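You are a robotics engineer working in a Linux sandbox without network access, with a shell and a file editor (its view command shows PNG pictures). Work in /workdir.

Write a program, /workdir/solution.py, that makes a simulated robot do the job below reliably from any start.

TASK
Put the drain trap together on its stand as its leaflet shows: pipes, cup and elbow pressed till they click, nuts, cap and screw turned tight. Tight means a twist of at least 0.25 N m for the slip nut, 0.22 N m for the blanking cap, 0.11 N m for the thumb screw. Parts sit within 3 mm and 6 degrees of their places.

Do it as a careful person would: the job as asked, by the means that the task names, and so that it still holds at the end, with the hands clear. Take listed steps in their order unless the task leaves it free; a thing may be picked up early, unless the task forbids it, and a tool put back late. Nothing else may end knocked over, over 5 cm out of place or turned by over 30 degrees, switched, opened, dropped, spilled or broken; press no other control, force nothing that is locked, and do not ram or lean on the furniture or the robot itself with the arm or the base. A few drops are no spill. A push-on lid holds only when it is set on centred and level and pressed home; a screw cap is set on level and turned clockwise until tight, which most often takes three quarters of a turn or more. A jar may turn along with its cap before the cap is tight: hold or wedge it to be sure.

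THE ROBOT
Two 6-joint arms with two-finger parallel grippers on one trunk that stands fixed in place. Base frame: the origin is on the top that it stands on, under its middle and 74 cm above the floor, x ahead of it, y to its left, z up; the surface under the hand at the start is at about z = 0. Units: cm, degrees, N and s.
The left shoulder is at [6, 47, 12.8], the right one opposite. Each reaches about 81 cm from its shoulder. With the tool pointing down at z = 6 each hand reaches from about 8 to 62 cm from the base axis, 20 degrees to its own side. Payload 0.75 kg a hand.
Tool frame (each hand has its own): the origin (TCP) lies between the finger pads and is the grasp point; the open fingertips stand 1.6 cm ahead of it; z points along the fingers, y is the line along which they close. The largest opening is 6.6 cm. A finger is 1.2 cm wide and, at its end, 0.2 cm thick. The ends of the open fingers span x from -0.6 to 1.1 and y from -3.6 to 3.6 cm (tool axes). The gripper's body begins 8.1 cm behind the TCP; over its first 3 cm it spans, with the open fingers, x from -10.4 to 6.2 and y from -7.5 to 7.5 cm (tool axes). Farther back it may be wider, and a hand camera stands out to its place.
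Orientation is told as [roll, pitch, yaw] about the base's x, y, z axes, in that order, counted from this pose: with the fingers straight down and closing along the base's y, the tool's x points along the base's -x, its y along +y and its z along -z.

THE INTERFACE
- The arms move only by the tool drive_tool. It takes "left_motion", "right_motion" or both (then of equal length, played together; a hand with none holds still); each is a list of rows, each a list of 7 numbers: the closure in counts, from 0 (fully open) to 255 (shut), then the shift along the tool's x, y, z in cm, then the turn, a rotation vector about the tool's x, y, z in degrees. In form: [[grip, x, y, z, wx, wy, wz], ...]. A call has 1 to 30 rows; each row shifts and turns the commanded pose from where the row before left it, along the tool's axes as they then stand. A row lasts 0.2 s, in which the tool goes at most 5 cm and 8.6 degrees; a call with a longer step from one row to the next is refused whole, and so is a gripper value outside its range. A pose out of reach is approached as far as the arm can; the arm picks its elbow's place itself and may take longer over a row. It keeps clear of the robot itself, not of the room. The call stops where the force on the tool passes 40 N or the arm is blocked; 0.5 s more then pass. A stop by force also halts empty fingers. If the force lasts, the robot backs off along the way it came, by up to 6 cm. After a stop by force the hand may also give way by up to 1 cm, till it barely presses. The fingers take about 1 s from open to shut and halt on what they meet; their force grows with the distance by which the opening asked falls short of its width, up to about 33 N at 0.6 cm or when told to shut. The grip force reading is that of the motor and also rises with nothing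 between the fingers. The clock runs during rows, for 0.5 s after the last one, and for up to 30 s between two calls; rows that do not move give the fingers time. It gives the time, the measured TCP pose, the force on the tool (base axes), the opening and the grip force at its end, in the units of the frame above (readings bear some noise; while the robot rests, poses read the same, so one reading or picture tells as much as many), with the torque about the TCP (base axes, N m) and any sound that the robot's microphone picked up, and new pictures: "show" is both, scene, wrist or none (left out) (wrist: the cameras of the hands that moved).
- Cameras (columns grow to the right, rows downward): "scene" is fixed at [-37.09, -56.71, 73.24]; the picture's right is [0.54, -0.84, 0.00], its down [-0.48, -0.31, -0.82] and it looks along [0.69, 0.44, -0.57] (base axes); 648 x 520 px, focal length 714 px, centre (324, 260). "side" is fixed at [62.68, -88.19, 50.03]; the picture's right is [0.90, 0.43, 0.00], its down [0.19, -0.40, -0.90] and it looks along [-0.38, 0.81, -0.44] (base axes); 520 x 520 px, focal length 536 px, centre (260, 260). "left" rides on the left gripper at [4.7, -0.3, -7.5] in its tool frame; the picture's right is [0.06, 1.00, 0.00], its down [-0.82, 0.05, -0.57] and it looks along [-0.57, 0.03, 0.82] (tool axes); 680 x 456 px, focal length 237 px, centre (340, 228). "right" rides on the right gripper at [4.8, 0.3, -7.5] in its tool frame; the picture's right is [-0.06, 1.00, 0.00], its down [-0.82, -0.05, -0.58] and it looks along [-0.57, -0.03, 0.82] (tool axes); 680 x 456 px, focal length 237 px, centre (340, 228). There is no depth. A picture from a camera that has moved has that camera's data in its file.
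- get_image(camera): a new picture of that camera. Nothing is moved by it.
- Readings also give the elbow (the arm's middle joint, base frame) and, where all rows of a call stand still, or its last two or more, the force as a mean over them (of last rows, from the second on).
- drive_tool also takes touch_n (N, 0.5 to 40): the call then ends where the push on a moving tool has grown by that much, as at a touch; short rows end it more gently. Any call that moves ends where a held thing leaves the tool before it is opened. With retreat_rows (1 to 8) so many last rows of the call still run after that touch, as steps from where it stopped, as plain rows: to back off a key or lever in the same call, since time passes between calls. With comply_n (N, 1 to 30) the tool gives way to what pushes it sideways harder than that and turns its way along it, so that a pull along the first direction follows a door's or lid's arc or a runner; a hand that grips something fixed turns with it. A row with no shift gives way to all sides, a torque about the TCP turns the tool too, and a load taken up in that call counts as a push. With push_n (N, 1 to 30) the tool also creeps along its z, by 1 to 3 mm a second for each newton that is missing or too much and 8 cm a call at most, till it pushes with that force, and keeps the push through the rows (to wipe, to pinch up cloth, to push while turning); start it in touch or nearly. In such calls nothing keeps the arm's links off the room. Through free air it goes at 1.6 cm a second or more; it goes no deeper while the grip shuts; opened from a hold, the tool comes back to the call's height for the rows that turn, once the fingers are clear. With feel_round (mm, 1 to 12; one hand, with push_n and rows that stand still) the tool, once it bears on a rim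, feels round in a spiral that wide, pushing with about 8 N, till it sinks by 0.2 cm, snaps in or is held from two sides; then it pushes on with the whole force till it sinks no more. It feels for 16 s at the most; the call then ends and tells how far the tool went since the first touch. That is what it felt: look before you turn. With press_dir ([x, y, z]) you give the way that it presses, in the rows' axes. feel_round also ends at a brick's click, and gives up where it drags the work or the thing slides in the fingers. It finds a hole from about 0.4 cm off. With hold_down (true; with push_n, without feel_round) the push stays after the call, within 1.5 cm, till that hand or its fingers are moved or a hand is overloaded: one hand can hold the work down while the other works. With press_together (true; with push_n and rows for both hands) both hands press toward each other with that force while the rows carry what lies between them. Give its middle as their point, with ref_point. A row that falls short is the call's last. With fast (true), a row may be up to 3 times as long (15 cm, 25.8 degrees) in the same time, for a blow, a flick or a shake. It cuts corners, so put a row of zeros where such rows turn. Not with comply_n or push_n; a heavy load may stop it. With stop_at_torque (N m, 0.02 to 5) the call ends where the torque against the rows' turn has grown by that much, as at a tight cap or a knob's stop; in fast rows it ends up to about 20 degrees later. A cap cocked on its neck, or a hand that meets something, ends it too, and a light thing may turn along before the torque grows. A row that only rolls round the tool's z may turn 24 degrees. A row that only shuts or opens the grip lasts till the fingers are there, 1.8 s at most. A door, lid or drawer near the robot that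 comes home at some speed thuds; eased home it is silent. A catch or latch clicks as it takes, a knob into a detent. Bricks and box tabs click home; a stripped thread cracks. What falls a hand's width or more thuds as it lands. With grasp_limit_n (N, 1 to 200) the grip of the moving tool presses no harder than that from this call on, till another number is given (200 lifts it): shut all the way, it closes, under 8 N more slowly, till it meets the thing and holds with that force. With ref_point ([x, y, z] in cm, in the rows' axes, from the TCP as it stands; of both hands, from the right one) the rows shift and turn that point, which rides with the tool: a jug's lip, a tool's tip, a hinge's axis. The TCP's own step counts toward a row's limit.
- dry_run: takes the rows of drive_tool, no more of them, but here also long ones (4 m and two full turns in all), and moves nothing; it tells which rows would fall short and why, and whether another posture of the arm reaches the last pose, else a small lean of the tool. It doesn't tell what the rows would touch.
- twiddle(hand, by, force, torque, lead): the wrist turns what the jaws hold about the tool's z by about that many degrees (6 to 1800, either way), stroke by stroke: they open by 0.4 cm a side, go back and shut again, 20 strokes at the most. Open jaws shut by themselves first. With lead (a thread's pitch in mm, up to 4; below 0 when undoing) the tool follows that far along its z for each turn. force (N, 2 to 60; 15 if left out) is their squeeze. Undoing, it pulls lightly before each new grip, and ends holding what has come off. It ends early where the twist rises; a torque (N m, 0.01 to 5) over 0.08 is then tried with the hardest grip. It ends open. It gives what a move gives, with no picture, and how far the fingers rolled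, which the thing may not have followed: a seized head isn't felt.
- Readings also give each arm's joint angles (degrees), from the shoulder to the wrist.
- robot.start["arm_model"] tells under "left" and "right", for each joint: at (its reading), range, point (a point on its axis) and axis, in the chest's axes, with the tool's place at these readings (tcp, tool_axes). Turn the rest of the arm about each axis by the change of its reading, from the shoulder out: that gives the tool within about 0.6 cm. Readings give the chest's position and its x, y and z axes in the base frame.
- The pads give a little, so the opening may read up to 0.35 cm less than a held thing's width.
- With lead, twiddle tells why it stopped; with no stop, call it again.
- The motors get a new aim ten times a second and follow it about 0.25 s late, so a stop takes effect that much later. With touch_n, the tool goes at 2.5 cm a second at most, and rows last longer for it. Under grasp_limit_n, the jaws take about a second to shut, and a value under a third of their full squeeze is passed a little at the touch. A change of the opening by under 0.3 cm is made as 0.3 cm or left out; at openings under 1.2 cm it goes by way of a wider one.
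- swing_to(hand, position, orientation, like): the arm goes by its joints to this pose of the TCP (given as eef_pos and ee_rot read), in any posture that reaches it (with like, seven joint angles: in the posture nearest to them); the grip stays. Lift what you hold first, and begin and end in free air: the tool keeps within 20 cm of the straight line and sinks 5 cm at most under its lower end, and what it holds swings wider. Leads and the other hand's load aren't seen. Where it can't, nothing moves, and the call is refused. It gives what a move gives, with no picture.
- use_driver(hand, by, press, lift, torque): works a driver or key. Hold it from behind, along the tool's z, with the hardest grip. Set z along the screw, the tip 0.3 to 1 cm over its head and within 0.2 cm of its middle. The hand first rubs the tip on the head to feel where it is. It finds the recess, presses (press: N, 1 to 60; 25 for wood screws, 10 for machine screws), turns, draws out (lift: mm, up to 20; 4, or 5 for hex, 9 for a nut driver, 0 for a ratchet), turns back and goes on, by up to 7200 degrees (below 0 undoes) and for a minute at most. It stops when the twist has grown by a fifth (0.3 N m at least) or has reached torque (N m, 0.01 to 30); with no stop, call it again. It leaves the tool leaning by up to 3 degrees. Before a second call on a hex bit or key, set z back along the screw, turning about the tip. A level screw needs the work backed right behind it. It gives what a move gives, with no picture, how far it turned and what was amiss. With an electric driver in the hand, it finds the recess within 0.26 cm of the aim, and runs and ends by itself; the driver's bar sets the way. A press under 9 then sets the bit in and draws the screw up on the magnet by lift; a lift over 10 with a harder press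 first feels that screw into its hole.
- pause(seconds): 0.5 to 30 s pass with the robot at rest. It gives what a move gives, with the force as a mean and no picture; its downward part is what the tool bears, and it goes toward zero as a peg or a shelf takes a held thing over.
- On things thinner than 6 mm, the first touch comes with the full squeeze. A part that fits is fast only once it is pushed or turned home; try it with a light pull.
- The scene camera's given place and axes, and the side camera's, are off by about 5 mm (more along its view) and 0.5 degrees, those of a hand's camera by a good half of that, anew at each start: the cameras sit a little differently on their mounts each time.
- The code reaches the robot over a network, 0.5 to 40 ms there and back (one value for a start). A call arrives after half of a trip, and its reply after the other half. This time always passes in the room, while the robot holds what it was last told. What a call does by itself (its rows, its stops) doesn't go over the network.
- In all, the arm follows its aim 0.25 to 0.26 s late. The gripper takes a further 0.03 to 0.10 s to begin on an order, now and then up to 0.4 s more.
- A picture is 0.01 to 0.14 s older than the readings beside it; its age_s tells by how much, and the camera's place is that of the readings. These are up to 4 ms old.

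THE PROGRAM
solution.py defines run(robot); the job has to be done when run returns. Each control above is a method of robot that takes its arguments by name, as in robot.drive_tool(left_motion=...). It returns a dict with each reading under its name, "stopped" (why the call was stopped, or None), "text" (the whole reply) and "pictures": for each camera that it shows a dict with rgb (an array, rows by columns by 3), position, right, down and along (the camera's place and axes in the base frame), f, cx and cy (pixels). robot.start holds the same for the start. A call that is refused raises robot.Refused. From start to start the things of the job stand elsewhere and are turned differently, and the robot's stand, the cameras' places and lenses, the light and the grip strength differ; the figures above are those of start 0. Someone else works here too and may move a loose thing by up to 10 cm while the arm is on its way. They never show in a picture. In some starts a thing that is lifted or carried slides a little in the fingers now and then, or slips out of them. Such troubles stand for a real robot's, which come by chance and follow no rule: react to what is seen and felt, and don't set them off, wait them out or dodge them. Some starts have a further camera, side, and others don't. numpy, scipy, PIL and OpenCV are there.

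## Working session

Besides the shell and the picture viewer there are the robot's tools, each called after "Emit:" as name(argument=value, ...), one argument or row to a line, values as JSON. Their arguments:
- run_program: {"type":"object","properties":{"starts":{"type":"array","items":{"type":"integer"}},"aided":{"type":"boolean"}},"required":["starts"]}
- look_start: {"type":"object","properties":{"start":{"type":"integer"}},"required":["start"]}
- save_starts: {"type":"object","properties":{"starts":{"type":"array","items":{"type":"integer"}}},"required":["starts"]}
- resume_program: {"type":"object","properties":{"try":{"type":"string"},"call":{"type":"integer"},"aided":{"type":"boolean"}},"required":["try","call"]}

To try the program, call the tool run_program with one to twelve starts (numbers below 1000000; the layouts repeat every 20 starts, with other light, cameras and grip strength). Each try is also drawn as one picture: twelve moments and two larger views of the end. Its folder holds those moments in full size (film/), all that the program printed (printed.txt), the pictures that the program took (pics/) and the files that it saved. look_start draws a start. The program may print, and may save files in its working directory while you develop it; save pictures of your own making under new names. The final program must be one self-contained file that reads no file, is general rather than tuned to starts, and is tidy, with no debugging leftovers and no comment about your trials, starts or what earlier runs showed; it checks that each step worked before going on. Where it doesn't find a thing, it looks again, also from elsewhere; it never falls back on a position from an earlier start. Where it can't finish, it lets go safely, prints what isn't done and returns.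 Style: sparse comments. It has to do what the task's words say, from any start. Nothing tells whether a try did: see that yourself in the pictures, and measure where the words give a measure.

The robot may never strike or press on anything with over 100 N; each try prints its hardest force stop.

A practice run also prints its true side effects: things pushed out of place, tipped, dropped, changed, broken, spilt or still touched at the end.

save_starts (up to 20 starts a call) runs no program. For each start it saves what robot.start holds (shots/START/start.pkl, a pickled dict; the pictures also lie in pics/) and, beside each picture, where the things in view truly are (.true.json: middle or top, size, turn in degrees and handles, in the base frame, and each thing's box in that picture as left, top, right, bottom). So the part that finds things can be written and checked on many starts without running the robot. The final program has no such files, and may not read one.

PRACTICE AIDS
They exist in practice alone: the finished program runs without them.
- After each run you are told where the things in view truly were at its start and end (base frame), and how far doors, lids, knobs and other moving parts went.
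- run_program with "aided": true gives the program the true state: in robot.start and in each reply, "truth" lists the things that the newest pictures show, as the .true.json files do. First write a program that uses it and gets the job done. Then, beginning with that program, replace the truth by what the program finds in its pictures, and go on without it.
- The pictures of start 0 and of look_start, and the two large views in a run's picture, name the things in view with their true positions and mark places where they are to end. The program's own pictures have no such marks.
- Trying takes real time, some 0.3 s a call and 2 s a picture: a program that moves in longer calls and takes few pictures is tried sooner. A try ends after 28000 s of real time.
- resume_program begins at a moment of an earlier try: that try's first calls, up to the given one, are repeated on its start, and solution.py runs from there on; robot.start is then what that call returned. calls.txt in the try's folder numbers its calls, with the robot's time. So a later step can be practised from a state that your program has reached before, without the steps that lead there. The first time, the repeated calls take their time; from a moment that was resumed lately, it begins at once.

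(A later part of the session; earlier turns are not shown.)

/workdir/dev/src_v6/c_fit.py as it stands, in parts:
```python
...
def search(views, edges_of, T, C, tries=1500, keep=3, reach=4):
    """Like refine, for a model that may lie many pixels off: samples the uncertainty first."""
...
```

```bash
cd /workdir; python3 dev/tr.py 038_start7 1110 1340 | cut -c1-230 | head -60; echo; python3 dev/tr.py 038_start18 1100 1260 | cut -c1-230 | head -40
```

```text
1112 r r5 p[ 0.45 -7.85 20.04] o[-0.8, 4.3, 105.2] F[0.8, 0.8, -1.3] M[-0.1, 0.1, -0.02] g0.54 heard: pop
1113 r r2 p[ 0.45 -7.84 20.05] o[-0.9, 4.3, 105.2] F[0.76, -0.03, 0.11] M[-0.14, 0.15, 0.01] g0.54 heard: snap
1115 T stan(-0.2 0.1 5.9 y-90 t0) pipe(-0.2 1.1 13.0 y-129 t0) cup(-0.2 1.1 18.0 y103 t0) gask(-0.2 1.1 20.1 y-157 t0) flan(-0.2 1.1 19.8 y-165 t0) scre(-0.2 1.1 20.6 y-160 t0) pipe(-0.2 -7.4 12.0 y-80 t0) elbo(-0.2 -8.1 16.2 y-90
1136 T stan(-0.2 0.1 5.9 y-90 t0) pipe(-0.2 1.2 13.1 y-150 t1) cup(0.0 1.2 18.1 y82 t1) gask(0.0 1.3 20.2 y-179 t1) flan(0.0 1.3 19.9 y173 t1) scre(0.0 1.3 20.6 y-55 t1) pipe(-0.2 -7.4 12.0 y-80 t0) elbo(-0.2 -8.1 16.2 y-90 t0)
1140 T stan(-0.2 0.1 5.9 y-90 t0) pipe(-0.2 1.1 13.1 y-147 t0) cup(-0.2 1.1 18.2 y85 t0) gask(-0.2 1.1 20.2 y-175 t0) flan(-0.2 1.1 19.9 y176 t0) scre(-0.2 1.1 20.7 y-52 t0) pipe(-0.2 -7.4 12.0 y-80 t0) elbo(-0.2 -8.1 16.2 y-90 t0
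1155 T stan(-0.2 0.1 5.9 y-90 t0) pipe(-0.4 1.1 13.2 y138 t3) cup(-0.6 1.1 18.2 y10 t3) gask(-0.7 1.1 20.3 y110 t3) flan(-0.7 1.1 19.9 y102 t3) scre(-0.7 1.1 20.6 y56 t3) pipe(-0.2 -7.4 12.0 y-80 t0) elbo(-0.2 -8.1 16.2 y-90 t0)
1159 T stan(-0.2 0.1 5.9 y-90 t0) pipe(-0.2 1.1 13.1 y139 t0) cup(-0.2 1.1 18.2 y11 t0) gask(-0.2 1.1 20.2 y111 t0) flan(-0.2 1.1 19.9 y102 t0) scre(-0.2 1.1 20.6 y57 t0) pipe(-0.2 -7.4 12.0 y-80 t0) elbo(-0.2 -8.1 16.2 y-90 t0)
1174 T stan(-0.2 0.1 5.9 y-90 t0) pipe(-0.3 1.2 13.1 y-8 t2) cup(-0.4 1.3 18.2 y-136 t2) gask(-0.4 1.4 20.2 y-37 t2) flan(-0.4 1.4 19.9 y-45 t2) scre(-0.4 1.4 20.6 y166 t2) pipe(-0.2 -7.4 12.0 y-80 t0) elbo(-0.2 -8.1 16.2 y-90 t0)
1178 T stan(-0.2 0.1 5.9 y-90 t0) pipe(-0.3 1.1 13.1 y-8 t0) cup(-0.3 1.1 18.2 y-136 t0) gask(-0.3 1.1 20.2 y-37 t0) flan(-0.3 1.1 19.9 y-45 t0) scre(-0.3 1.1 20.6 y166 t0) pipe(-0.2 -7.4 12.0 y-80 t0) elbo(-0.2 -8.1 16.2 y-90 t0)
1194 T stan(-0.2 0.2 5.9 y-90 t0) pipe(-0.2 1.3 13.2 y-36 t1) cup(-0.1 1.4 18.2 y-164 t1) gask(-0.2 1.4 20.3 y-65 t1) flan(-0.1 1.4 19.9 y-73 t1) scre(-0.1 1.4 20.5 y-90 t1) pipe(-0.2 -7.3 12.0 y-80 t0) elbo(-0.2 -8.1 16.2 y-90 t0
1197 r r15 p[ 0.21  1.68 23.16] o[1.6, 1.2, -150.3] F[1.31, 2.45, 0.7] M[0.05, -0.01, 0.01] g2.65 heard: pop
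1198 T stan(-0.2 0.2 5.9 y-90 t0) pipe(-0.3 1.3 13.2 y-29 t2) cup(-0.3 1.5 18.3 y-151 t2) gask(-0.4 1.6 20.4 y-52 t2) flan(-0.4 1.6 20.1 y-60 t2) scre(-0.4 1.6 20.6 y-76 t2) pipe(-0.2 -7.3 12.0 y-80 t0) elbo(-0.2 -8.1 16.2 y-90 t0
1206 T stan(-0.2 0.2 5.9 y-90 t0) pipe(-0.3 1.2 13.1 y-83 t1) cup(-0.4 1.3 18.3 y155 t1) gask(-0.5 1.4 20.3 y-106 t1) flan(-0.4 1.4 20.0 y-114 t1) scre(-0.4 1.3 20.6 y-131 t1) pipe(-0.2 -7.3 12.0 y-80 t0) elbo(-0.2 -8.1 16.2 y-90 
1211 T stan(-0.2 0.2 5.9 y-90 t0) pipe(-0.3 1.2 13.1 y-83 t0) cup(-0.3 1.2 18.3 y155 t0) gask(-0.3 1.2 20.4 y-106 t0) flan(-0.3 1.2 20.0 y-114 t0) scre(-0.3 1.2 20.6 y-131 t0) pipe(-0.2 -7.3 12.0 y-80 t0) elbo(-0.2 -8.1 16.2 y-90 
1231 r r1 p[-0.03  1.23 23.91] o[1.6, 3.1, 134.5] F[-1.6, -5.5, 12.2] M[0.14, -0.21, 0.03] g0.49 heard: snap
1235 T stan(-0.2 0.2 5.9 y-90 t0) pipe(-0.2 1.2 13.0 y-83 t0) cup(-0.2 1.2 18.0 y155 t0) gask(-0.2 1.2 20.1 y-106 t0) flan(-0.2 1.2 19.8 y-114 t0) scre(-0.2 1.2 20.4 y-130 t0) pipe(-0.2 -7.3 12.0 y-80 t0) elbo(-0.2 -8.1 16.2 y-90 
1255 T stan(-0.2 0.2 5.9 y-90 t0) pipe(-0.3 1.2 13.1 y-128 t1) cup(-0.3 1.3 18.2 y110 t1) gask(-0.3 1.3 20.2 y-151 t1) flan(-0.3 1.3 19.9 y-159 t1) scre(-0.3 1.3 20.4 y-25 t1) pipe(-0.2 -7.3 12.0 y-80 t0) elbo(-0.2 -8.1 16.2 y-90 
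1259 T stan(-0.2 0.2 5.9 y-90 t0) pipe(-0.3 1.1 13.1 y-128 t0) cup(-0.3 1.1 18.2 y110 t0) gask(-0.3 1.2 20.2 y-151 t0) flan(-0.3 1.2 19.9 y-159 t0) scre(-0.3 1.1 20.4 y-25 t0) pipe(-0.2 -7.3 12.0 y-80 t0) elbo(-0.2 -8.1 16.2 y-90 
1275 T stan(-0.3 0.2 5.9 y-90 t0) pipe(-0.4 1.1 13.1 y87 t1) cup(-0.4 1.1 18.2 y-35 t1) gask(-0.5 1.1 20.2 y64 t1) flan(-0.5 1.1 19.9 y55 t1) scre(-0.5 1.1 20.4 y84 t1) pipe(-0.3 -7.3 12.0 y-80 t0) elbo(-0.3 -8.1 16.2 y-90 t0)
1279 T stan(-0.3 0.2 5.9 y-90 t0) pipe(-0.3 1.2 13.1 y89 t0) cup(-0.3 1.2 18.2 y-33 t0) gask(-0.3 1.1 20.2 y66 t0) flan(-0.3 1.1 19.9 y57 t0) scre(-0.3 1.2 20.4 y86 t0) pipe(-0.3 -7.3 12.0 y-80 t0) elbo(-0.3 -8.1 16.2 y-90 t0)
1293 T stan(-0.3 0.2 5.9 y-90 t0) pipe(-0.4 1.1 13.1 y-163 t1) cup(-0.5 1.2 18.2 y75 t1) gask(-0.5 1.2 20.2 y174 t1) flan(-0.5 1.2 19.9 y165 t1) scre(-0.5 1.2 20.4 y-166 t1) pipe(-0.3 -7.3 12.0 y-80 t0) elbo(-0.3 -8.1 16.2 y-90 t0
1297 T stan(-0.3 0.2 5.9 y-90 t0) pipe(-0.3 1.1 13.1 y-163 t0) cup(-0.3 1.1 18.2 y75 t0) gask(-0.2 1.2 20.2 y174 t0) flan(-0.2 1.2 19.9 y165 t0) scre(-0.3 1.1 20.4 y-166 t0) pipe(-0.3 -7.3 12.0 y-80 t0) elbo(-0.3 -8.1 16.2 y-90 t0
1312 T stan(-0.3 0.2 5.9 y-90 t0) pipe(-0.3 1.2 13.1 y-49 t1) cup(-0.4 1.3 18.2 y-171 t1) gask(-0.4 1.3 20.2 y-72 t1) flan(-0.4 1.3 19.9 y-81 t1) scre(-0.4 1.3 20.4 y-53 t1) pipe(-0.3 -7.3 12.0 y-80 t0) elbo(-0.3 -8.1 16.2 y-90 t0
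1316 T stan(-0.3 0.2 5.9 y-90 t0) pipe(-0.3 1.1 13.1 y-49 t0) cup(-0.3 1.1 18.2 y-171 t0) gask(-0.4 1.2 20.2 y-72 t0) flan(-0.4 1.2 19.9 y-80 t0) scre(-0.3 1.1 20.4 y-53 t0) pipe(-0.3 -7.3 12.0 y-80 t0) elbo(-0.3 -8.1 16.2 y-90 t0
1330 T stan(-0.3 0.2 5.9 y-90 t0) pipe(-0.3 1.1 13.1 y64 t1) cup(-0.4 1.1 18.2 y-58 t1) gask(-0.4 1.1 20.2 y40 t1) flan(-0.4 1.1 19.9 y32 t1) scre(-0.4 1.1 20.4 y59 t1) pipe(-0.3 -7.3 12.0 y-80 t0) elbo(-0.3 -8.1 16.2 y-90 t0)
1334 T stan(-0.3 0.2 5.9 y-90 t0) pipe(-0.3 1.1 13.1 y64 t0) cup(-0.3 1.1 18.2 y-58 t0) gask(-0.3 1.1 20.2 y41 t0) flan(-0.3 1.1 19.9 y33 t0) scre(-0.3 1.1 20.4 y60 t0) pipe(-0.3 -7.3 12.0 y-80 t0) elbo(-0.3 -8.1 16.2 y-90 t0)

1105 r r1 p[-0.4  -8.21 20.35] o[-0.2, -1.3, -170.5] F[-1.9, -2.0, 12.2] M[0.32, -0.16, -0.02] g0.52 heard: snap
1106 r r4 p[-0.44 -8.21 20.64] o[-0.2, -1.4, -170.4] F[-5.5, -8.8, -5.0] M[0.09, -0.17, -0.03] g0.50 heard: pop
1109 T stan(-0.4 0.1 5.9 y-89 t0) pipe(-0.5 1.1 13.0 y-102 t0) cup(-0.5 1.1 18.0 y-41 t0) gask(-0.5 1.1 20.1 y67 t0) flan(-0.5 1.2 19.8 y128 t0) scre(-0.5 1.1 20.6 y141 t0) pipe(-0.4 -7.4 12.0 y90 t0) elbo(-0.3 -8.1 16.2 y-89 t0)
1129 T stan(-0.5 0.1 5.9 y-89 t0) pipe(-0.5 1.3 13.2 y-110 t2) cup(-0.4 1.5 18.2 y-48 t2) gask(-0.4 1.6 20.3 y59 t2) flan(-0.4 1.6 19.9 y121 t2) scre(-0.4 1.6 20.7 y-106 t2) pipe(-0.4 -7.4 12.0 y90 t0) elbo(-0.4 -8.1 16.2 y-89 t0)
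1133 T stan(-0.5 0.1 5.9 y-89 t0) pipe(-0.5 1.1 13.1 y-109 t0) cup(-0.5 1.1 18.2 y-47 t0) gask(-0.5 1.1 20.2 y60 t0) flan(-0.5 1.2 19.9 y121 t0) scre(-0.5 1.1 20.6 y-106 t0) pipe(-0.4 -7.4 12.0 y90 t0) elbo(-0.4 -8.1 16.2 y-89 t0)
1149 T stan(-0.5 0.2 5.9 y-89 t0) pipe(-0.4 1.3 13.2 y-135 t3) cup(-0.3 1.5 18.2 y-74 t3) gask(-0.3 1.6 20.3 y34 t3) flan(-0.2 1.6 19.9 y95 t3) scre(-0.3 1.6 20.6 y3 t3) pipe(-0.4 -7.4 12.0 y90 t0) elbo(-0.4 -8.1 16.2 y-89 t0)
1153 T stan(-0.5 0.2 5.9 y-89 t0) pipe(-0.5 1.2 13.1 y-132 t0) cup(-0.5 1.2 18.2 y-71 t0) gask(-0.5 1.2 20.2 y37 t0) flan(-0.5 1.2 19.9 y98 t0) scre(-0.5 1.2 20.6 y6 t0) pipe(-0.4 -7.4 12.0 y90 t0) elbo(-0.4 -8.1 16.2 y-89 t0)
1169 T stan(-0.5 0.2 5.9 y-89 t0) pipe(-0.5 1.3 13.1 y-142 t2) cup(-0.5 1.5 18.2 y-80 t2) gask(-0.6 1.6 20.2 y27 t2) flan(-0.5 1.6 19.9 y89 t2) scre(-0.6 1.6 20.5 y118 t2) pipe(-0.4 -7.3 12.0 y90 t0) elbo(-0.4 -8.1 16.2 y-89 t0)
1173 T stan(-0.5 0.2 5.9 y-89 t0) pipe(-0.5 1.1 13.1 y-140 t0) cup(-0.5 1.1 18.2 y-78 t0) gask(-0.5 1.1 20.2 y29 t0) flan(-0.5 1.2 19.9 y91 t0) scre(-0.5 1.1 20.5 y120 t0) pipe(-0.4 -7.3 12.0 y90 t0) elbo(-0.4 -8.1 16.2 y-89 t0)
1184 T stan(-0.5 0.2 5.9 y-89 t0) pipe(-0.6 1.3 13.1 y171 t2) cup(-0.6 1.5 18.2 y-128 t2) gask(-0.7 1.6 20.2 y-20 t2) flan(-0.6 1.5 19.9 y41 t2) scre(-0.7 1.6 20.5 y-42 t2) pipe(-0.4 -7.3 12.0 y90 t0) elbo(-0.4 -8.1 16.2 y-89 t0)
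1188 T stan(-0.5 0.2 5.9 y-89 t0) pipe(-0.5 1.4 13.1 y-102 t4) cup(-0.4 1.7 18.1 y-41 t4) gask(-0.4 1.8 20.2 y67 t4) flan(-0.4 1.8 19.9 y130 t4) scre(-0.4 1.8 20.4 y48 t4) pipe(-0.4 -7.3 12.0 y90 t0) elbo(-0.4 -8.1 16.2 y-89 t0)
1201 T stan(-0.5 0.2 5.9 y-89 t0) pipe(-0.6 1.2 13.1 y-139 t1) cup(-0.6 1.4 18.1 y-77 t1) gask(-0.6 1.4 20.2 y31 t1) flan(-0.6 1.4 19.9 y94 t1) scre(-0.6 1.4 20.4 y-165 t1) pipe(-0.4 -7.3 12.0 y90 t0) elbo(-0.4 -8.1 16.2 y-89 t0)
1205 T stan(-0.5 0.2 5.9 y-89 t0) pipe(-0.5 1.2 13.1 y-138 t0) cup(-0.5 1.2 18.2 y-77 t0) gask(-0.5 1.2 20.2 y31 t0) flan(-0.5 1.2 19.9 y94 t0) scre(-0.5 1.2 20.4 y-164 t0) pipe(-0.4 -7.3 12.0 y90 t0) elbo(-0.4 -8.1 16.2 y-89 t0)
1221 T stan(-0.5 0.2 5.9 y-89 t0) pipe(-0.5 1.3 13.1 y9 t1) cup(-0.5 1.4 18.1 y70 t1) gask(-0.4 1.4 20.2 y178 t1) flan(-0.5 1.4 19.9 y-119 t1) scre(-0.4 1.4 20.4 y-56 t1) pipe(-0.4 -7.3 12.0 y90 t0) elbo(-0.4 -8.1 16.2 y-89 t0)
1225 T stan(-0.5 0.2 5.9 y-89 t0) pipe(-0.5 1.2 13.1 y9 t0) cup(-0.5 1.2 18.2 y71 t0) gask(-0.5 1.2 20.2 y178 t0) flan(-0.6 1.2 19.9 y-119 t0) scre(-0.5 1.2 20.4 y-56 t0) pipe(-0.4 -7.3 12.0 y90 t0) elbo(-0.4 -8.1 16.2 y-89 t0)
1233 T stan(-0.5 0.2 5.9 y-89 t0) pipe(-0.6 1.3 16.1 y9 t0) cup(-0.6 1.3 21.1 y71 t0) gask(-0.6 1.3 23.2 y178 t1) flan(-0.7 1.3 22.9 y-119 t0) scre(-0.6 1.3 23.4 y-56 t0) pipe(-0.4 -7.3 12.0 y90 t0) elbo(-0.4 -8.1 16.2 y-89 t0)
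1235 T stan(-0.5 0.2 5.9 y-89 t0) pipe(-0.5 1.2 13.0 y11 t0) cup(-0.5 1.2 18.0 y73 t0) gask(-0.5 1.2 20.1 y-179 t0) flan(-0.6 1.2 19.8 y-116 t0) scre(-0.5 1.2 20.2 y-53 t0) pipe(-0.4 -7.3 12.0 y90 t0) elbo(-0.4 -8.1 16.2 y-89 t0)
1252 l r2 p[-0.83  0.75 22.76] o[-1.6, 1.3, 34.1] F[5.5, -9.8, 14.4] M[0.18, 0.13, -0.02] g1.71 heard: snap
1253 l r7 p[-0.79  0.82 22.55] o[-1.7, -0.5, -21.9] F[3.71, -6.63, 9.16] M[0.17, 0.09, 0.07] g1.70 heard: pop
1254 T stan(-0.5 0.2 5.9 y-89 t0) pipe(-0.5 1.2 13.0 y-29 t0) cup(-0.5 1.2 18.0 y32 t0) gask(-0.5 1.2 20.1 y140 t0) flan(-0.6 1.2 19.8 y-157 t0) scre(-0.5 1.2 20.2 y-112 t0) pipe(-0.4 -7.3 12.0 y90 t0) elbo(-0.4 -8.1 16.2 y-89 t0)
1259 T stan(-0.5 0.2 5.9 y-89 t0) pipe(-0.5 1.2 13.0 y-29 t0) cup(-0.5 1.3 18.0 y32 t0) gask(-0.5 1.2 20.1 y140 t0) flan(-0.6 1.3 19.8 y-157 t0) scre(-0.5 1.3 20.2 y-112 t0) pipe(-0.4 -7.3 12.0 y90 t0) elbo(-0.4 -8.0 16.2 y-89 t0)
```

```bash
cd /workdir; cat src/f_parts.py; cat src/k_handle.py
```

```text
# ---------------------------------------------------------------- the stand and the parts

BOARD_TOP = 0.9
INLET, OUTLET, BRANCH = np.array([0, 1.07, 10.95]), np.array([0, -7.46, 10.95]), np.array([0, 8.59, 9.48])
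BOARD = Box((-8, -34, 0), (18, 34, BOARD_TOP), 1, 0.3)
PLATE = Box((-5, -12, BOARD_TOP), (5, 12, 1.88), 1, 0.5)
SOCKET = [(0, -3.6, 0), (2.08, -3.6, 0), (2.08, -2.0, 0), (2.17, -2.0, 0.3), (2.17, -0.14), (2.06, 0, 0.4), (1.8, 0, 0.4),
          (1.64, -0.15), (1.64, -2.0, 0.4), (0, -2.0)]
SPOUT = [(0, -2.8, 0), (1.28, -2.8, 0), (1.28, -1.3, 0), (1.37, -1.25, 0), (1.37, -0.3, 0.3), (1.26, 0), (0.66, 0, 0.5),
         (0.66, 0.12, 0), (0.55, 0.23, 0.5), (0, 0.23)]
BEND = [(0, (INLET[1] + OUTLET[1]) / 2 + 4.265 * math.cos(a), 8.3 - 4.265 * math.sin(a)) for a in np.linspace(0, math.pi, 5)]
PIPEWORK = ([rod(a, b, 2.0) for a, b in zip(BEND, BEND[1:])] + [rod((0, 1, 5.6), (0, 9.4, 5.0), 1.2), rod((0, 8.6, 5), (0, 8.6, 7), 1.2),
            Box((-1.2, 7.2, 1.9), (1.2, 9.2, 4.2)), Box((-2.3, -4.6, 1.9), (2.3, -1.8, 3.6))])
MOUTHS = [Lathe(SOCKET, pose(INLET)), Lathe(SOCKET, pose(OUTLET)), Lathe(SPOUT, pose(BRANCH))]
HOLDER = Lathe([(0, 0.9, 0), (0.98, 0.9, 0.3), (0.98, 2.2, 0.5), (0, 2.2)], pose((13.55, 0.05, 0)))
PEGS = [shape for y, r, bar in ((28, 1.45, 2.2), (-28, 1.45, 2.2), (20, 1.72, 3.0), (-20, 0.5, 1.45))
        for shape in (rod((-3.5, y, 0.9), (-3.5, y, 2.1), r), Box((-4.1, y - bar, 0.9), (-2.9, y + bar, 1.8)))]
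LEAFLETS = Box((0, -64, -3), (12, 64, 29.8), at=pose((25.1, 0, 0), turns(1, math.atan(0.5))))
BASKET = Box((-10.2, -71, 0), (21.4, -44, 8.5))
TABLE, WALL = Box((-60, -120, -9), (60, 120, 0)), Box((-60, 64, 0), (60, 90, 120))
MOUTH_SOLIDS = place(MOUTHS, np.eye(4))
STAND = place([PLATE], np.eye(4)) + MOUTH_SOLIDS
LANDMARKS = place([BOARD, HOLDER], np.eye(4)) + STAND
SCREENS = place(PIPEWORK, np.eye(4))
ROOM = place(PEGS + [TABLE, WALL, LEAFLETS, BASKET, Box((-5, -66, 8), (16, -49, 12))], np.eye(4))


PEGGED = [(name, pose((-3.5, y, z))) for name, y, z in (("branch washer", -20, 2.0), ("pipe seal", 28, 2.1), ("pipe seal", -28, 2.1), ("waste gasket", 20, 2.0))]
UNSEEN = place([Box((-9, -46, 0), (27, 46, 6.5)), Box((-4, -12, 0), (4, 12, 13))], np.eye(4))


def ground(P):
    """The height of what bears a loose part, under points P."""
    x, y = P[..., 0], P[..., 1]
    z = np.where((np.abs(x - 5) < 13) & (np.abs(y) < 34), BOARD_TOP, 0)
    return np.maximum(np.where((np.abs(x) < 5) & (np.abs(y) < 12), 1.88, z), (x - 25.1) * 2)


class Part:
    """A part of the trap, with its frame at its middle and z up as it is fitted. Heights given here count from its foot.

    A hold is (height, width, depth of that spot in the fingers). The part is brought to its seat from the height
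    lift above it, would catch on a rim at the height rim, and is let go at the height start."""

    def __init__(self, name, colour, kind, outline, holds, seat, lift, start=0.0, torque=0.0, squeeze=200):
        self.name, self.colour, self.kind, self.lift, self.start = name, colour, kind, lift, start
        self.torque, self.squeeze = torque, squeeze
        self.half = max(p[1] for p in outline) / 2
        self.radius = max(p[0] for p in outline)
        self.size = math.hypot(self.radius, self.half)
        self.shapes = [Lathe(outline, pose((0, 0, -self.half)))]
        self.skin = self.shapes[0].skin(0.9)
        self.seat = pose(np.add(seat, (0, 0, self.half)))
        self.spins = np.arange(24) * 15 * DEG
        self.holds = [(pose((0, 0, height - self.half)), width, depth) for height, width, depth in holds]
        self.tilts, self.lean, self.sink = np.r_[-7, 7, np.arange(-165, 181, 15)] * DEG, 32 * DEG, 0.0
        self.T = self.in_hand = self.host = self.top = self.rim = None
        self.placed = self.clicked = self.done = self.slender = False
        self.leeway, self.tried = 0.6, []

    def finished(self):
        return self.done if self.kind in ("push", "thread") else self.placed

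    def solids(self, T=None):
        return place(self.shapes, self.T if T is None else T)


def ring(inner, outer, thick):
    return [(inner, 0, 0.3), (outer, 0, 0.5), (outer, thick), (inner, thick)]


def pipe(length):
    return [(1.12, 0), (1.47, 0, 0.5), (1.6, 0.15, 0.5), (1.6, length - 1.2), (1.34, length - 1.2, 0.5), (1.34, length), (1.12, length)]


def make_seal(mouth, length):
    """A seal is too soft to be held across; it is pinched by its wall."""
    seal = Part("pipe seal", "blue", "ring", ring(1.66, 2.05, 0.6), [], mouth, length - 1.2, length - 1.85)
    seal.holds = [(pose((0, y, 0.25)), 0.38, 1.56) for y in (-1.85, 1.85)]
    seal.tilts, seal.sink = np.array([-21, -14, -7, 0, 7, 14, 21]) * DEG, 0.45
    return seal


def make_gasket():
    gasket = Part("waste gasket", "black", "ring", ring(2.06, 2.87, 0.4), [], INLET + 9 * EZ, 1.5, 0.3, squeeze=12)
    gasket.holds = [(pose((0, y, 0.35)), 0.8, 1.56) for y in (-2.45, 2.45)]
    gasket.tilts, gasket.sink = np.arange(-12, 13, 6) * DEG, 0.55
    return gasket


def make_elbow():
    outline = [(0, 1.2), (1.4, 1.2, 0), (1.4, 0), (1.76, 0), (1.76, 2.05, 0.4), (1.76, 3.9, 0.5), (1.05, 4.6, 0.7), (0, 4.6)]
    elbow = Part("outlet elbow", "grey", "push", outline, [(3.0, 3.52, 0.6)], OUTLET + 3 * EZ, 2.2)
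    spout = pose((0, 0, 2.9 - elbow.half), align(EZ, EX))
    elbow.shapes.append(Lathe([(0, 1, 0), (1.5, 1, 0), (1.5, 3.22), (1.25, 3.22), (1.25, 1.9, 0), (0, 1.9)], spout))
    elbow.skin = np.vstack([shape.skin(0.9) for shape in elbow.shapes])
    spots = [(elbow.holds[0][0], 3.52, 0.6, 180), (pose((0, 0, 0.7 - elbow.half)), 3.52, 0.6, 30), (spout @ pose((0, 0, 2.7)), 3.0, 0.6, 30),
             (pose((0, 0, 0.45 - elbow.half)), 3.52, 0.95, 30), (spout @ pose((0, 0, 2.9)), 3.0, 0.95, 30)]
    elbow.holds = [(F @ pose(R=turns(2, a * DEG)), width, depth) for F, width, depth, step in spots for a in range(0, 360, step)]
    elbow.seat[:3, :3], elbow.spins = turns(2, -math.pi / 2), np.zeros(1)
    return elbow


def make_parts():
    nut = [(2.23, 0), (2.6, 0), (2.6, 1.97), (1.64, 1.97), (1.64, 1.7, 0.3), (2.23, 1.7, 0)]
    cap = [(0, 1.4), (1.42, 1.4, 0), (1.42, 0), (1.78, 0), (1.78, 1.75, 0.7), (1.65, 1.88, 0.5), (0, 1.88)]
    cup = [(0.34, 1.3, 0), (1.38, 1.3, 0), (1.38, 0), (1.79, 0), (1.79, 2.17, 0.3), (2.69, 2.17), (2.69, 4.0), (1.97, 4.0, 0.3), (2.0, 4.24, 0.5),
           (1.83, 4.24), (1.83, 2.7, 0.5), (0.34, 2.7)]
    flange = [(0.41, 0, 0.3), (1.655, 0), (1.655, 1.3, 0.3), (2.825, 1.3, 0.5), (2.825, 1.6), (1.505, 1.6), (1.505, 0.35, 0.3), (0.41, 0.35)]
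    dome = [(0, 3.3), (1.14, 3.3, 0), (1.14, 0), (1.45, 0, 0.4), (1.45, 1.38), (1.45, 3.15, 0.4), (1.45, 3.58), (1.26, 3.8), (0, 3.8)]
    screw = [(0, 0), (0.28, 0), (0.28, 1.08, 0.3), (0.6, 1.08), (0.6, 2.5, 0.3), (0.85, 2.5), (0.85, 4.1), (0, 4.1)]
    stacks = ((INLET, 8.2), (OUTLET, 6.2))
    parts = [Part("branch washer", "red", "ring", ring(0.73, 1.27, 0.4), [(0.2, 2.54, 1.1), (0.2, 2.54, 1.42)], BRANCH, 1.5, squeeze=5),
             Part("long pipe", "white", "push", pipe(8.2), [(z, 3.2, 0.6) for z in (6.0, 4.6, 3.0, 1.4)] + [(z, 3.2, 1.15) for z in (5.6, 1.6)], INLET - 2 * EZ, 3.0),
             Part("short pipe", "grey", "push", pipe(6.2), [(z, 3.2, 0.6) for z in (4.0, 2.7, 1.2)] + [(z, 3.2, 1.15) for z in (3.9, 1.2)], OUTLET - 2 * EZ, 3.0),
             Part("blanking cap", "black", "thread", cap, [(1.05, 3.5, 0.8), (1.3, 3.5, 1.1)], BRANCH - EZ, 2.6, 0.95, 0.22),
             *[make_seal(mouth, length) for mouth, length in stacks],
             *[Part("slip nut", "white", "thread", nut, [(1.1, 5.1, 0.8), (1.3, 5.1, 1.1)], mouth - 1.1 * EZ, length + 0.1, length - 4.5, 0.25) for mouth, length in stacks],
             Part("waste cup", "white", "push", cup, [(3.1, 5.34, 0.7), (1.0, 3.6, 0.7)], INLET + 5 * EZ, 2.2),
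             make_elbow(),
             make_gasket(),
             Part("waste flange", "metal", "lay", flange, [(1.45, 5.7, 1.1), (0.5, 3.36, 0.9)], INLET + 8.1 * EZ, 2.5, 0.4),
             Part("thumb screw", "brass", "thread", screw, [(3.4, 1.74, 0.9), (3.4, 1.74, 1.2), (1.8, 1.2, 1.25)], INLET + 7.35 * EZ, 2.1, 0.6, 0.11),
             Part("strainer dome", "metal", "lay", dome, [(2.8, 2.9, 0.7), (1.2, 2.9, 0.7), (2.6, 2.9, 1.15)], INLET + 8.4 * EZ, 4.0, 0.2)]
    for k, host in ((4, 1), (5, 2), (6, 1), (7, 2), (8, 1), (9, 2), (10, 8), (11, 8), (12, 11), (13, 11)):
        parts[k].host = parts[host]
    for k, top in ((1, 7.0), (2, 5.0), (8, 2.7), (9, 4.6), (11, 0.35), (12, 4.1), (13, 3.8)):
        parts[k].top = (top, 3.7, True) if k < 3 else (top, 0.5, False)
    for k, rim in ((1, 2.0), (2, 2.0), (8, 1.2), (9, 1.2), (10, None), (11, 1.15), (12, 1.05), (13, 1.3)):
        parts[k].rim, parts[k].lean = rim, (7 if k == 12 else 17) * DEG
    parts[1].slender = parts[2].slender = parts[12].slender = True
    parts[6].leeway = parts[7].leeway = 0.9
    for part in parts:
        grid = np.random.default_rng(0).uniform(-part.size, part.size, (20000, 3))
        part.balance = grid[clearance(part.solids(np.eye(4)), grid[:, None]) < 0].mean(0) * ((1, 0, 1) if len(part.spins) == 1 else EZ)
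    return parts


# ---------------------------------------------------------------- taking, passing and carrying parts

class Handler(Finder):
    def watch(self, arm, part, doubt):
        """Looks for a part that is not in this hand, near where it should be."""
        view = self.prepare(self.look(arm))
        blockers = SCREENS + STAND + self.part_solids([part]) + hand_solids(self.other(arm).tool, self.other(arm).gap)
        fit = search([view], edges_for(part.shapes, blockers), part.T, doubt, 1200, 3)
        fit.view = view
        note("watch", arm.name, part.name, view, fit, untwist(fit.T @ inv(part.T), part.T[:3, 3]))
        return fit

    def confirm(self, part, fit):
        """Makes sure that a loose part still lies as it did."""
        view, scene = fit.view, LANDMARKS + SCREENS + ROOM + self.part_solids([part])
        merit = evidence(part, fit, view, scene)
        rival = locate(part, [view], guesses(part, view, fit.T[:2, 3])[:8], scene)
        note("confirm", merit, rival.merit if rival else 0)
        if rival and rival.merit > max(1.25 * merit + 3, 5) and not alike(part, rival.T, fit.T, 3):
            part.T = rival.T
        elif fit.score < (0.4 if merit < 1 else 0.2):
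            part.T = None
        elif not alike(part, fit.T, part.T, 5):
            part.T = fit.T
        else:
            return
        raise Trouble("the %s does not lie as it did" % part.name)

    def grab(self, arm, part, G, width, opening, squeeze):
        """Comes to the part along the fingers, watching it, and closes on it."""
        passed, arm.opening, arm.grip = self.other(arm).held is part, opening, counts(opening)
        ready = arm.leaned(part.T @ G @ pose((0, 0, -5.5)))
        self.travel(arm, ready)
        arm.settle(ready, 0.3, tries=2)
        first = spread(0.4, 5) if passed else spread((0.2, 0.2, 0.35), 2) if part.placed else spread((0.5, 0.5, 0.2), 5)
        for back, doubt in ((2.4, first), (0, spread(0.15, 2))):
            fit = self.watch(arm, part, doubt * (0.15 if part.placed and part.slender else 1))
            if not passed and not part.placed:
                self.confirm(part, fit)
            if fit.score > 0.2:
                part.T = pose(fit.T[:3, 3]) if part.placed else fit.T
            elif back and not (part.placed and part.slender):
                raise Trouble("the %s is not to be seen" % part.name)
            arm.glide(arm.leaned(part.T @ G @ pose((0, 0, -back))), 1.0, rest=1)
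            if back:
                arm.settle(arm.leaned(part.T @ G @ pose((0, 0, -back))), 0.3, tries=2)
        off = apart(arm.tool, part.T @ G)[0]
        if off < 0.8:
            off = arm.settle(arm.leaned(part.T @ G), 0.13, tries=3)
        if off > 0.5:
            raise Trouble("the hand is held off the " + part.name)
        tip = apply(part.T @ G, 1.56 * EZ)
        sink = part.sink or 0.2 * (part.kind == "ring" and not passed and tip[2] - ground(tip) < 0.25)
        if sink:
            arm.glide(shifted(part.T @ G, -sink * EZ), 0.3, rest=2, touching=True)
        if sink or part.placed:
            arm.relax()
        T = inv(arm.tool) @ part.T
        reply = arm.fingers(0, squeeze)
        note("grab", off, arm.gap, width, reply)
        if abs(arm.gap - width + 0.1) > min(0.6, 0.5 * width):
            raise Trouble("the fingers missed the " + part.name)
        T[:3, :3] = align(T[:3, 2], T[:3, 2] * [1, 0, 1]) @ T[:3, :3] if abs(G[2, 1]) < 0.01 else T[:3, :3]
        T[1, 3] = inv(G)[1, 3]
        arm.hold(part, T)

    def check_hold(self, arm, trusting=False):
        """Measures how the part lies in the fingers, or with trusting only looks for a plain slide. Gives the picture."""
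        part, view = arm.held, self.look(arm)
        T, R, scene = arm.tool @ part.in_hand, arm.tool[:3, :3], SCREENS + STAND + self.part_solids()
        edges_of, ring = edges_for(part.shapes, scene), part.kind == "ring"
        fit = search([view], edges_of, T, spread((0.2, 0.06, 0.2), (0.4, 1, 0.4) if ring else (1.5, 4, 1.5), R) * (0.04 if trusting else 1), 800, 3)
        slid = search([view], edges_of, T, spread((0.3, 0.1, 0.3), (3, 8, 3), R) if ring else spread((0.6, 0.1, 0.6), (4, 14, 4), R), 3000, 4)
        note("hold", arm.name, part.name, view, fit, untwist(inv(arm.tool) @ fit.T @ inv(part.in_hand), part.in_hand[:3, 3]), "wide", slid.score)
        if slid.score > fit.score + (0.13 if trusting else 0.08) and slid.count > 0.7 * fit.count:
            fit = slid
            note("slid", untwist(inv(arm.tool) @ fit.T @ inv(part.in_hand), part.in_hand[:3, 3]))
        elif trusting and fit.score > 0.25:
            return view
        if fit.score < 0.35 and not ring:
            starts = [twist(np.r_[-back * R[:, 2], turn * DEG * R[:, 1]], apply(arm.tool, 0.9 * EZ)) @ T for turn in range(-40, 41, 20) for back in (0, 1.2)]
            fits = [fit] + [search([view], edges_of, start, spread((0.4, 0.1, 0.4), (3, 8, 3), R), 800, 2) for start in starts]
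            merits = [evidence(part, other, view, scene) + 2 * (other is fit) for other in fits]
            fit = fits[int(np.argmax(merits))]
            note("swung", np.array(merits), fit, untwist(inv(arm.tool) @ fit.T @ inv(part.in_hand), part.in_hand[:3, 3]))
        if fit.score > 0.25:
            part.in_hand = inv(arm.tool) @ fit.T
        return view

    def pick(self, grips, arms):
        part = grips.part
        part.T, self.landmarks, self.host = upright_spin(part, part.T), LANDMARKS, None
        arm, G, width, opening = grips.pick(arms, part.tried)
        part.tried.append((arm, part.T @ G))
        self.park(self.other(arm))
        arm.loosen()
        self.grab(arm, part, G, width, opening, part.squeeze)
        arm.glide(arm.within_reach(shifted(arm.tool, 4.5 * EZ)), 1.0, rest=1)
        self.check_hold(arm)
        part.tried.pop()
        return arm

    def hand_over(self, grips, giver):
        part, taker = grips.part, self.other(giver)
        T, G, width = grips.exchange(giver)
        self.travel(giver, T)
        self.check_hold(giver)
        part.T = giver.tool @ part.in_hand
        self.grab(taker, part, G, width, min(width + SPREAD_OPEN, OPEN), part.squeeze)
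        giver.held = None
        self.let_go(giver, part, 1.2, 7)
        self.check_hold(taker)
        self.park(giver)
        return taker

    def let_go(self, arm, part, wider, back):
        """Opens the fingers and draws them back, at least till they are clear of the part."""
        arm.held, arm.opening = None, min(arm.gap + wider, OPEN)
        arm.fingers(arm.opening)
        tips = (apply(inv(arm.tool) @ part.T, part.skin) if part.T is not None else np.zeros((1, 3)))[:, 2].min()
        arm.glide(arm.leaned(arm.tool @ pose((0, 0, -min(max(back, 3.3 - tips), 9)))), 1.0, rest=1)

    def lay_down(self, grips, arm, taker=None):
        """Sets the held part down on a free spot, which the taker is to reach."""
        part, self.landmarks, self.host = arm.held, LANDMARKS, None
        self.park(self.other(arm))
        for _ in range(3):
            (T, rest), before = grips.free_spot(arm, taker), part.in_hand
            self.travel(arm, arm.leaned(shifted(T, 3 * EZ)))
            self.check_hold(arm)
            if alike(part, before, part.in_hand, 2):
                break
        arm.glide(T, 0.5, rest=2)
        part.T = rest
        self.let_go(arm, part, 1.2, 5.5)
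        part.T = self.watch(arm, part, spread((0.4, 0.4, 0.1), 4)).T

    def fetch(self, grips):
        """Takes the part up, into a hand that can bring it to its seat. Gives that arm and the part's pose there."""
        part = grips.part
        arm = next((arm for arm in self.arms if arm.held is part), None) or self.pick(grips, self.arms)
        for count in range(6):
            held, other = inv(part.in_hand), self.other(arm)
            cost = grips.seat_costs(arm, held[None], np.array([arm.gap + 0.1]))[0]
            passing = np.inf if part.sink else (grips.meeting(held, arm.gap + 0.15).min(1) + grips.outlook[other]).min()
            relay = grips.relay if (arm.tool @ part.in_hand)[2, 2] > 0.5 or np.isinf(passing) else np.inf
            note("options", cost.min(), passing, relay)
            if cost.min() < min(passing, relay) + 0.3 + 0.5 * count ** 2:
                return arm, part.seat @ grips.spun[np.argmin(cost)]
            if passing < relay:
                arm = self.hand_over(grips, arm)
            else:
                self.lay_down(grips, arm, grips.fitter)
                arm = self.pick(grips, [grips.fitter])
        raise Trouble("no grip brings the %s to its place" % part.name)

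    def withdraw(self, arm):
        """After a mishap: takes the hand clear of what it is near."""
        arm.relax()
        if arm.held and arm.held.placed:
            arm.held = None
        if not arm.held:
            arm.fingers(max(arm.opening, arm.gap))
        for way in ((arm.held.lift + 1) * EZ,) if arm.held else (-4 * arm.tool[:3, 2], 3 * EZ):
            near = self.free(arm, arm.joints[None], self.obstacles(arm) + (UNSEEN if any(part.T is None for part in self.parts) else []))[0] < 1.2
            goal = arm.leaned(shifted(arm.tool, way))
            if near and arm.room(arm.inverse(goal)) > -3 * DEG:
                arm.glide(goal, 0.8, rest=1)
```

```bash
cd /workdir; cat > dev/tl.py <<'E'
"""tl.py RUN [a b]: timeline of the two stacks (changes only) with sounds"""
import sys,pickle,numpy as np,re
def load(p):
    f=open(p,'rb');o=[]
    while 1:
        try:o.append(pickle.load(f))
        except Exception:return o
run=sys.argv[1];a,b=(int(sys.argv[2]),int(sys.argv[3])) if len(sys.argv)>3 else (0,9999)
T=load(f'/workdir/runs/{run}/truth.pkl');C=load(f'/workdir/runs/{run}/calls.pkl')
ev=[];last={}
for n,t,th in T:
    d={x[0]:x for x in th}
    if 'trap stand' not in d: continue
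    s=d['trap stand'][1]
    for k,y0 in(('long pipe',1),('waste cup',1),('short pipe',-7.5),('outlet elbow',-8.2)):
        if k in d and abs(d[k][1][0]-s[0])<0.8 and abs(d[k][1][1]-s[1]-y0)<1 and 9<d[k][1][2]<(13.5 if 'pipe' in k else 18.6):
            x=d[k];v=(x[1][2],x[2],x[3])
            if k not in last or abs(last[k][0]-v[0])>0.05 or abs(last[k][1]-v[1])>2 or (last[k][2] or 0)!=(v[2] or 0):
                ev.append((n,'%s:%.1f/%.0f/t%s'%({'long pipe':'L','waste cup':'C','short pipe':'S','outlet elbow':'E'}[k],*v)));last[k]=v
for c in C:
    h=re.findall('heard: (.*)',c['text'] or '')
    if h: ev.append((c['n'],'<%s %s>'%(c['h'][0],h[0].upper())))
n=0
for l in open(f'/workdir/runs/{run}/log.txt'):
    m=re.match(r' *#(\d+)',l)
    if m:n=int(m.group(1))
    m=re.search(r'step done (.*?) at',l)
    if m: ev.append((n+.5,'\n['+m.group(1)+']'))
print(' '.join(('%d'%n+e if e[0]!='\n' else e) for n,e in sorted(ev) if a<=n<=b))
E
for s in 7 18 3; do echo "== $s"; python3 dev/tl.py 038_start$s 0 1260; done
```

```text
== 7

[branch washer] 145L:13.1/-91/t1 149L:13.1/-95/t0 159<r SNAP> 163L:13.0/-96/t0 
[long pipe] 206<r SNAP> 208S:12.0/-75/t0 
[short pipe] 
[blanking cap] 
[pipe seal] 442<r POP> 444S:12.1/-76/t0 
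[pipe seal] 458<r SNAP> 462S:12.0/-80/t0 484<l POP> 514<r SNAP> 518L:13.0/-90/t0 
[slip nut] 
[slip nut] 
[slip nut] 
[slip nut] 835<r SNAP> 836<r POP> 837C:18.2/141/t1 837L:13.1/-91/t1 841C:18.2/141/t0 841L:13.1/-91/t0 852<r SNAP> 856C:18.0/141/t0 856L:13.0/-91/t0 
[waste cup] 901E:18.1/-90/t0 909<r SNAP> 911E:16.2/-90/t0 
[outlet elbow] 
[waste gasket] 
[waste flange] 1046<r POP> 1048C:18.2/141/t1 1048L:13.1/-91/t1 1053C:18.2/141/t0 1053L:13.1/-91/t0 1064C:18.1/103/t1 1064L:13.1/-129/t1 1069C:18.2/103/t0 1069L:13.1/-129/t0 1095C:18.0/103/t0 1095L:13.0/-129/t0 1112<r POP> 1113<r SNAP> 1136C:18.1/82/t1 1136L:13.1/-150/t1 1140C:18.2/85/t0 1140L:13.1/-147/t0 1155C:18.2/10/t3 1155L:13.2/138/t3 1159C:18.2/11/t0 1159L:13.1/139/t0 1174C:18.2/-136/t2 1174L:13.1/-8/t2 1178C:18.2/-136/t0 1178L:13.1/-8/t0 1194C:18.2/-164/t1 1194L:13.2/-36/t1 1197<r POP> 1198C:18.3/-151/t2 1198L:13.2/-29/t2 1206C:18.3/155/t1 1206L:13.1/-83/t1 1211C:18.3/155/t0 1211L:13.1/-83/t0 1231<r SNAP> 1235C:18.0/155/t0 1235L:13.0/-83/t0 1255C:18.2/110/t1 1255L:13.1/-128/t1 1259C:18.2/110/t0 1259L:13.1/-128/t0
== 18

[branch washer] 188<l SNAP> 190L:13.0/-93/t0 
[long pipe] 240<l SNAP> 242S:12.0/92/t0 
[short pipe] 
[blanking cap] 461<l POP> 463L:13.1/-90/t0 
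[pipe seal] 475<l SNAP> 479L:13.0/-89/t0 512<r POP> 513<r SNAP> 
[pipe seal] 
[slip nut] 599<r POP> 600<r SNAP> 
[slip nut] 
[slip nut] 
[slip nut] 782<l SNAP> 783<l POP> 784C:18.2/-27/t0 784L:13.1/-89/t0 800<l SNAP> 804C:18.0/-27/t0 804L:13.0/-89/t0 
[waste cup] 847E:18.4/-89/t0 849E:17.8/-89/t0 859<r SNAP> 860<r POP> 861E:16.3/-89/t0 861S:12.1/90/t0 877<r SNAP> 878<r POP> 881E:16.2/-89/t0 881S:12.0/90/t0 
[outlet elbow] 895<r SNAP> 896<r POP> 
[waste gasket] 
[waste flange] 1045<l POP, POP> 1046<l SNAP, SNAP> 1060<l POP> 1063C:18.1/-41/t0 1063L:13.1/-102/t0 1068C:18.2/-41/t0 1090C:18.0/-41/t0 1090L:13.0/-102/t0 1105<r SNAP> 1106<r POP> 1129C:18.2/-48/t2 1129L:13.2/-110/t2 1133C:18.2/-47/t0 1133L:13.1/-109/t0 1149C:18.2/-74/t3 1149L:13.2/-135/t3 1153C:18.2/-71/t0 1153L:13.1/-132/t0 1169C:18.2/-80/t2 1169L:13.1/-142/t2 1173C:18.2/-78/t0 1173L:13.1/-140/t0 1184C:18.2/-128/t2 1184L:13.1/171/t2 1188C:18.1/-41/t4 1188L:13.1/-102/t4 1201C:18.1/-77/t1 1201L:13.1/-139/t1 1205C:18.2/-77/t0 1205L:13.1/-138/t0 1221C:18.1/70/t1 1221L:13.1/9/t1 1225C:18.2/71/t0 1225L:13.1/9/t0 1235C:18.0/73/t0 1235L:13.0/11/t0 1252<l SNAP> 1253<l POP> 1254C:18.0/32/t0 1254L:13.0/-29/t0
== 3

[branch washer] 151<r SNAP> 153L:13.0/60/t0 
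[long pipe] 213S:12.5/121/t0 217S:12.1/120/t0 230<r SNAP> 234S:12.0/120/t0 
[short pipe] 
[blanking cap] 
[pipe seal] 
[pipe seal] 495<l POP> 496<l SNAP> 
[slip nut] 
[slip nut] 
[slip nut] 
[slip nut] 845<r SNAP> 846<r POP> 847C:18.2/-176/t1 847L:13.1/58/t0 851C:18.2/-176/t0 861<r SNAP> 862<r POP> 865C:18.0/-175/t0 865L:13.0/59/t0 
[waste cup] 876<r SNAP> 877<r POP> 890<r POP> 893<r SNAP> 1022E:18.5/-90/t0 1027E:17.8/-90/t0 1034<r SNAP> 1035<r POP> 1036E:16.2/-90/t0 1038<r SNAP> 
[outlet elbow] 1092<r SNAP> 1093<r POP> 
[waste gasket]
```

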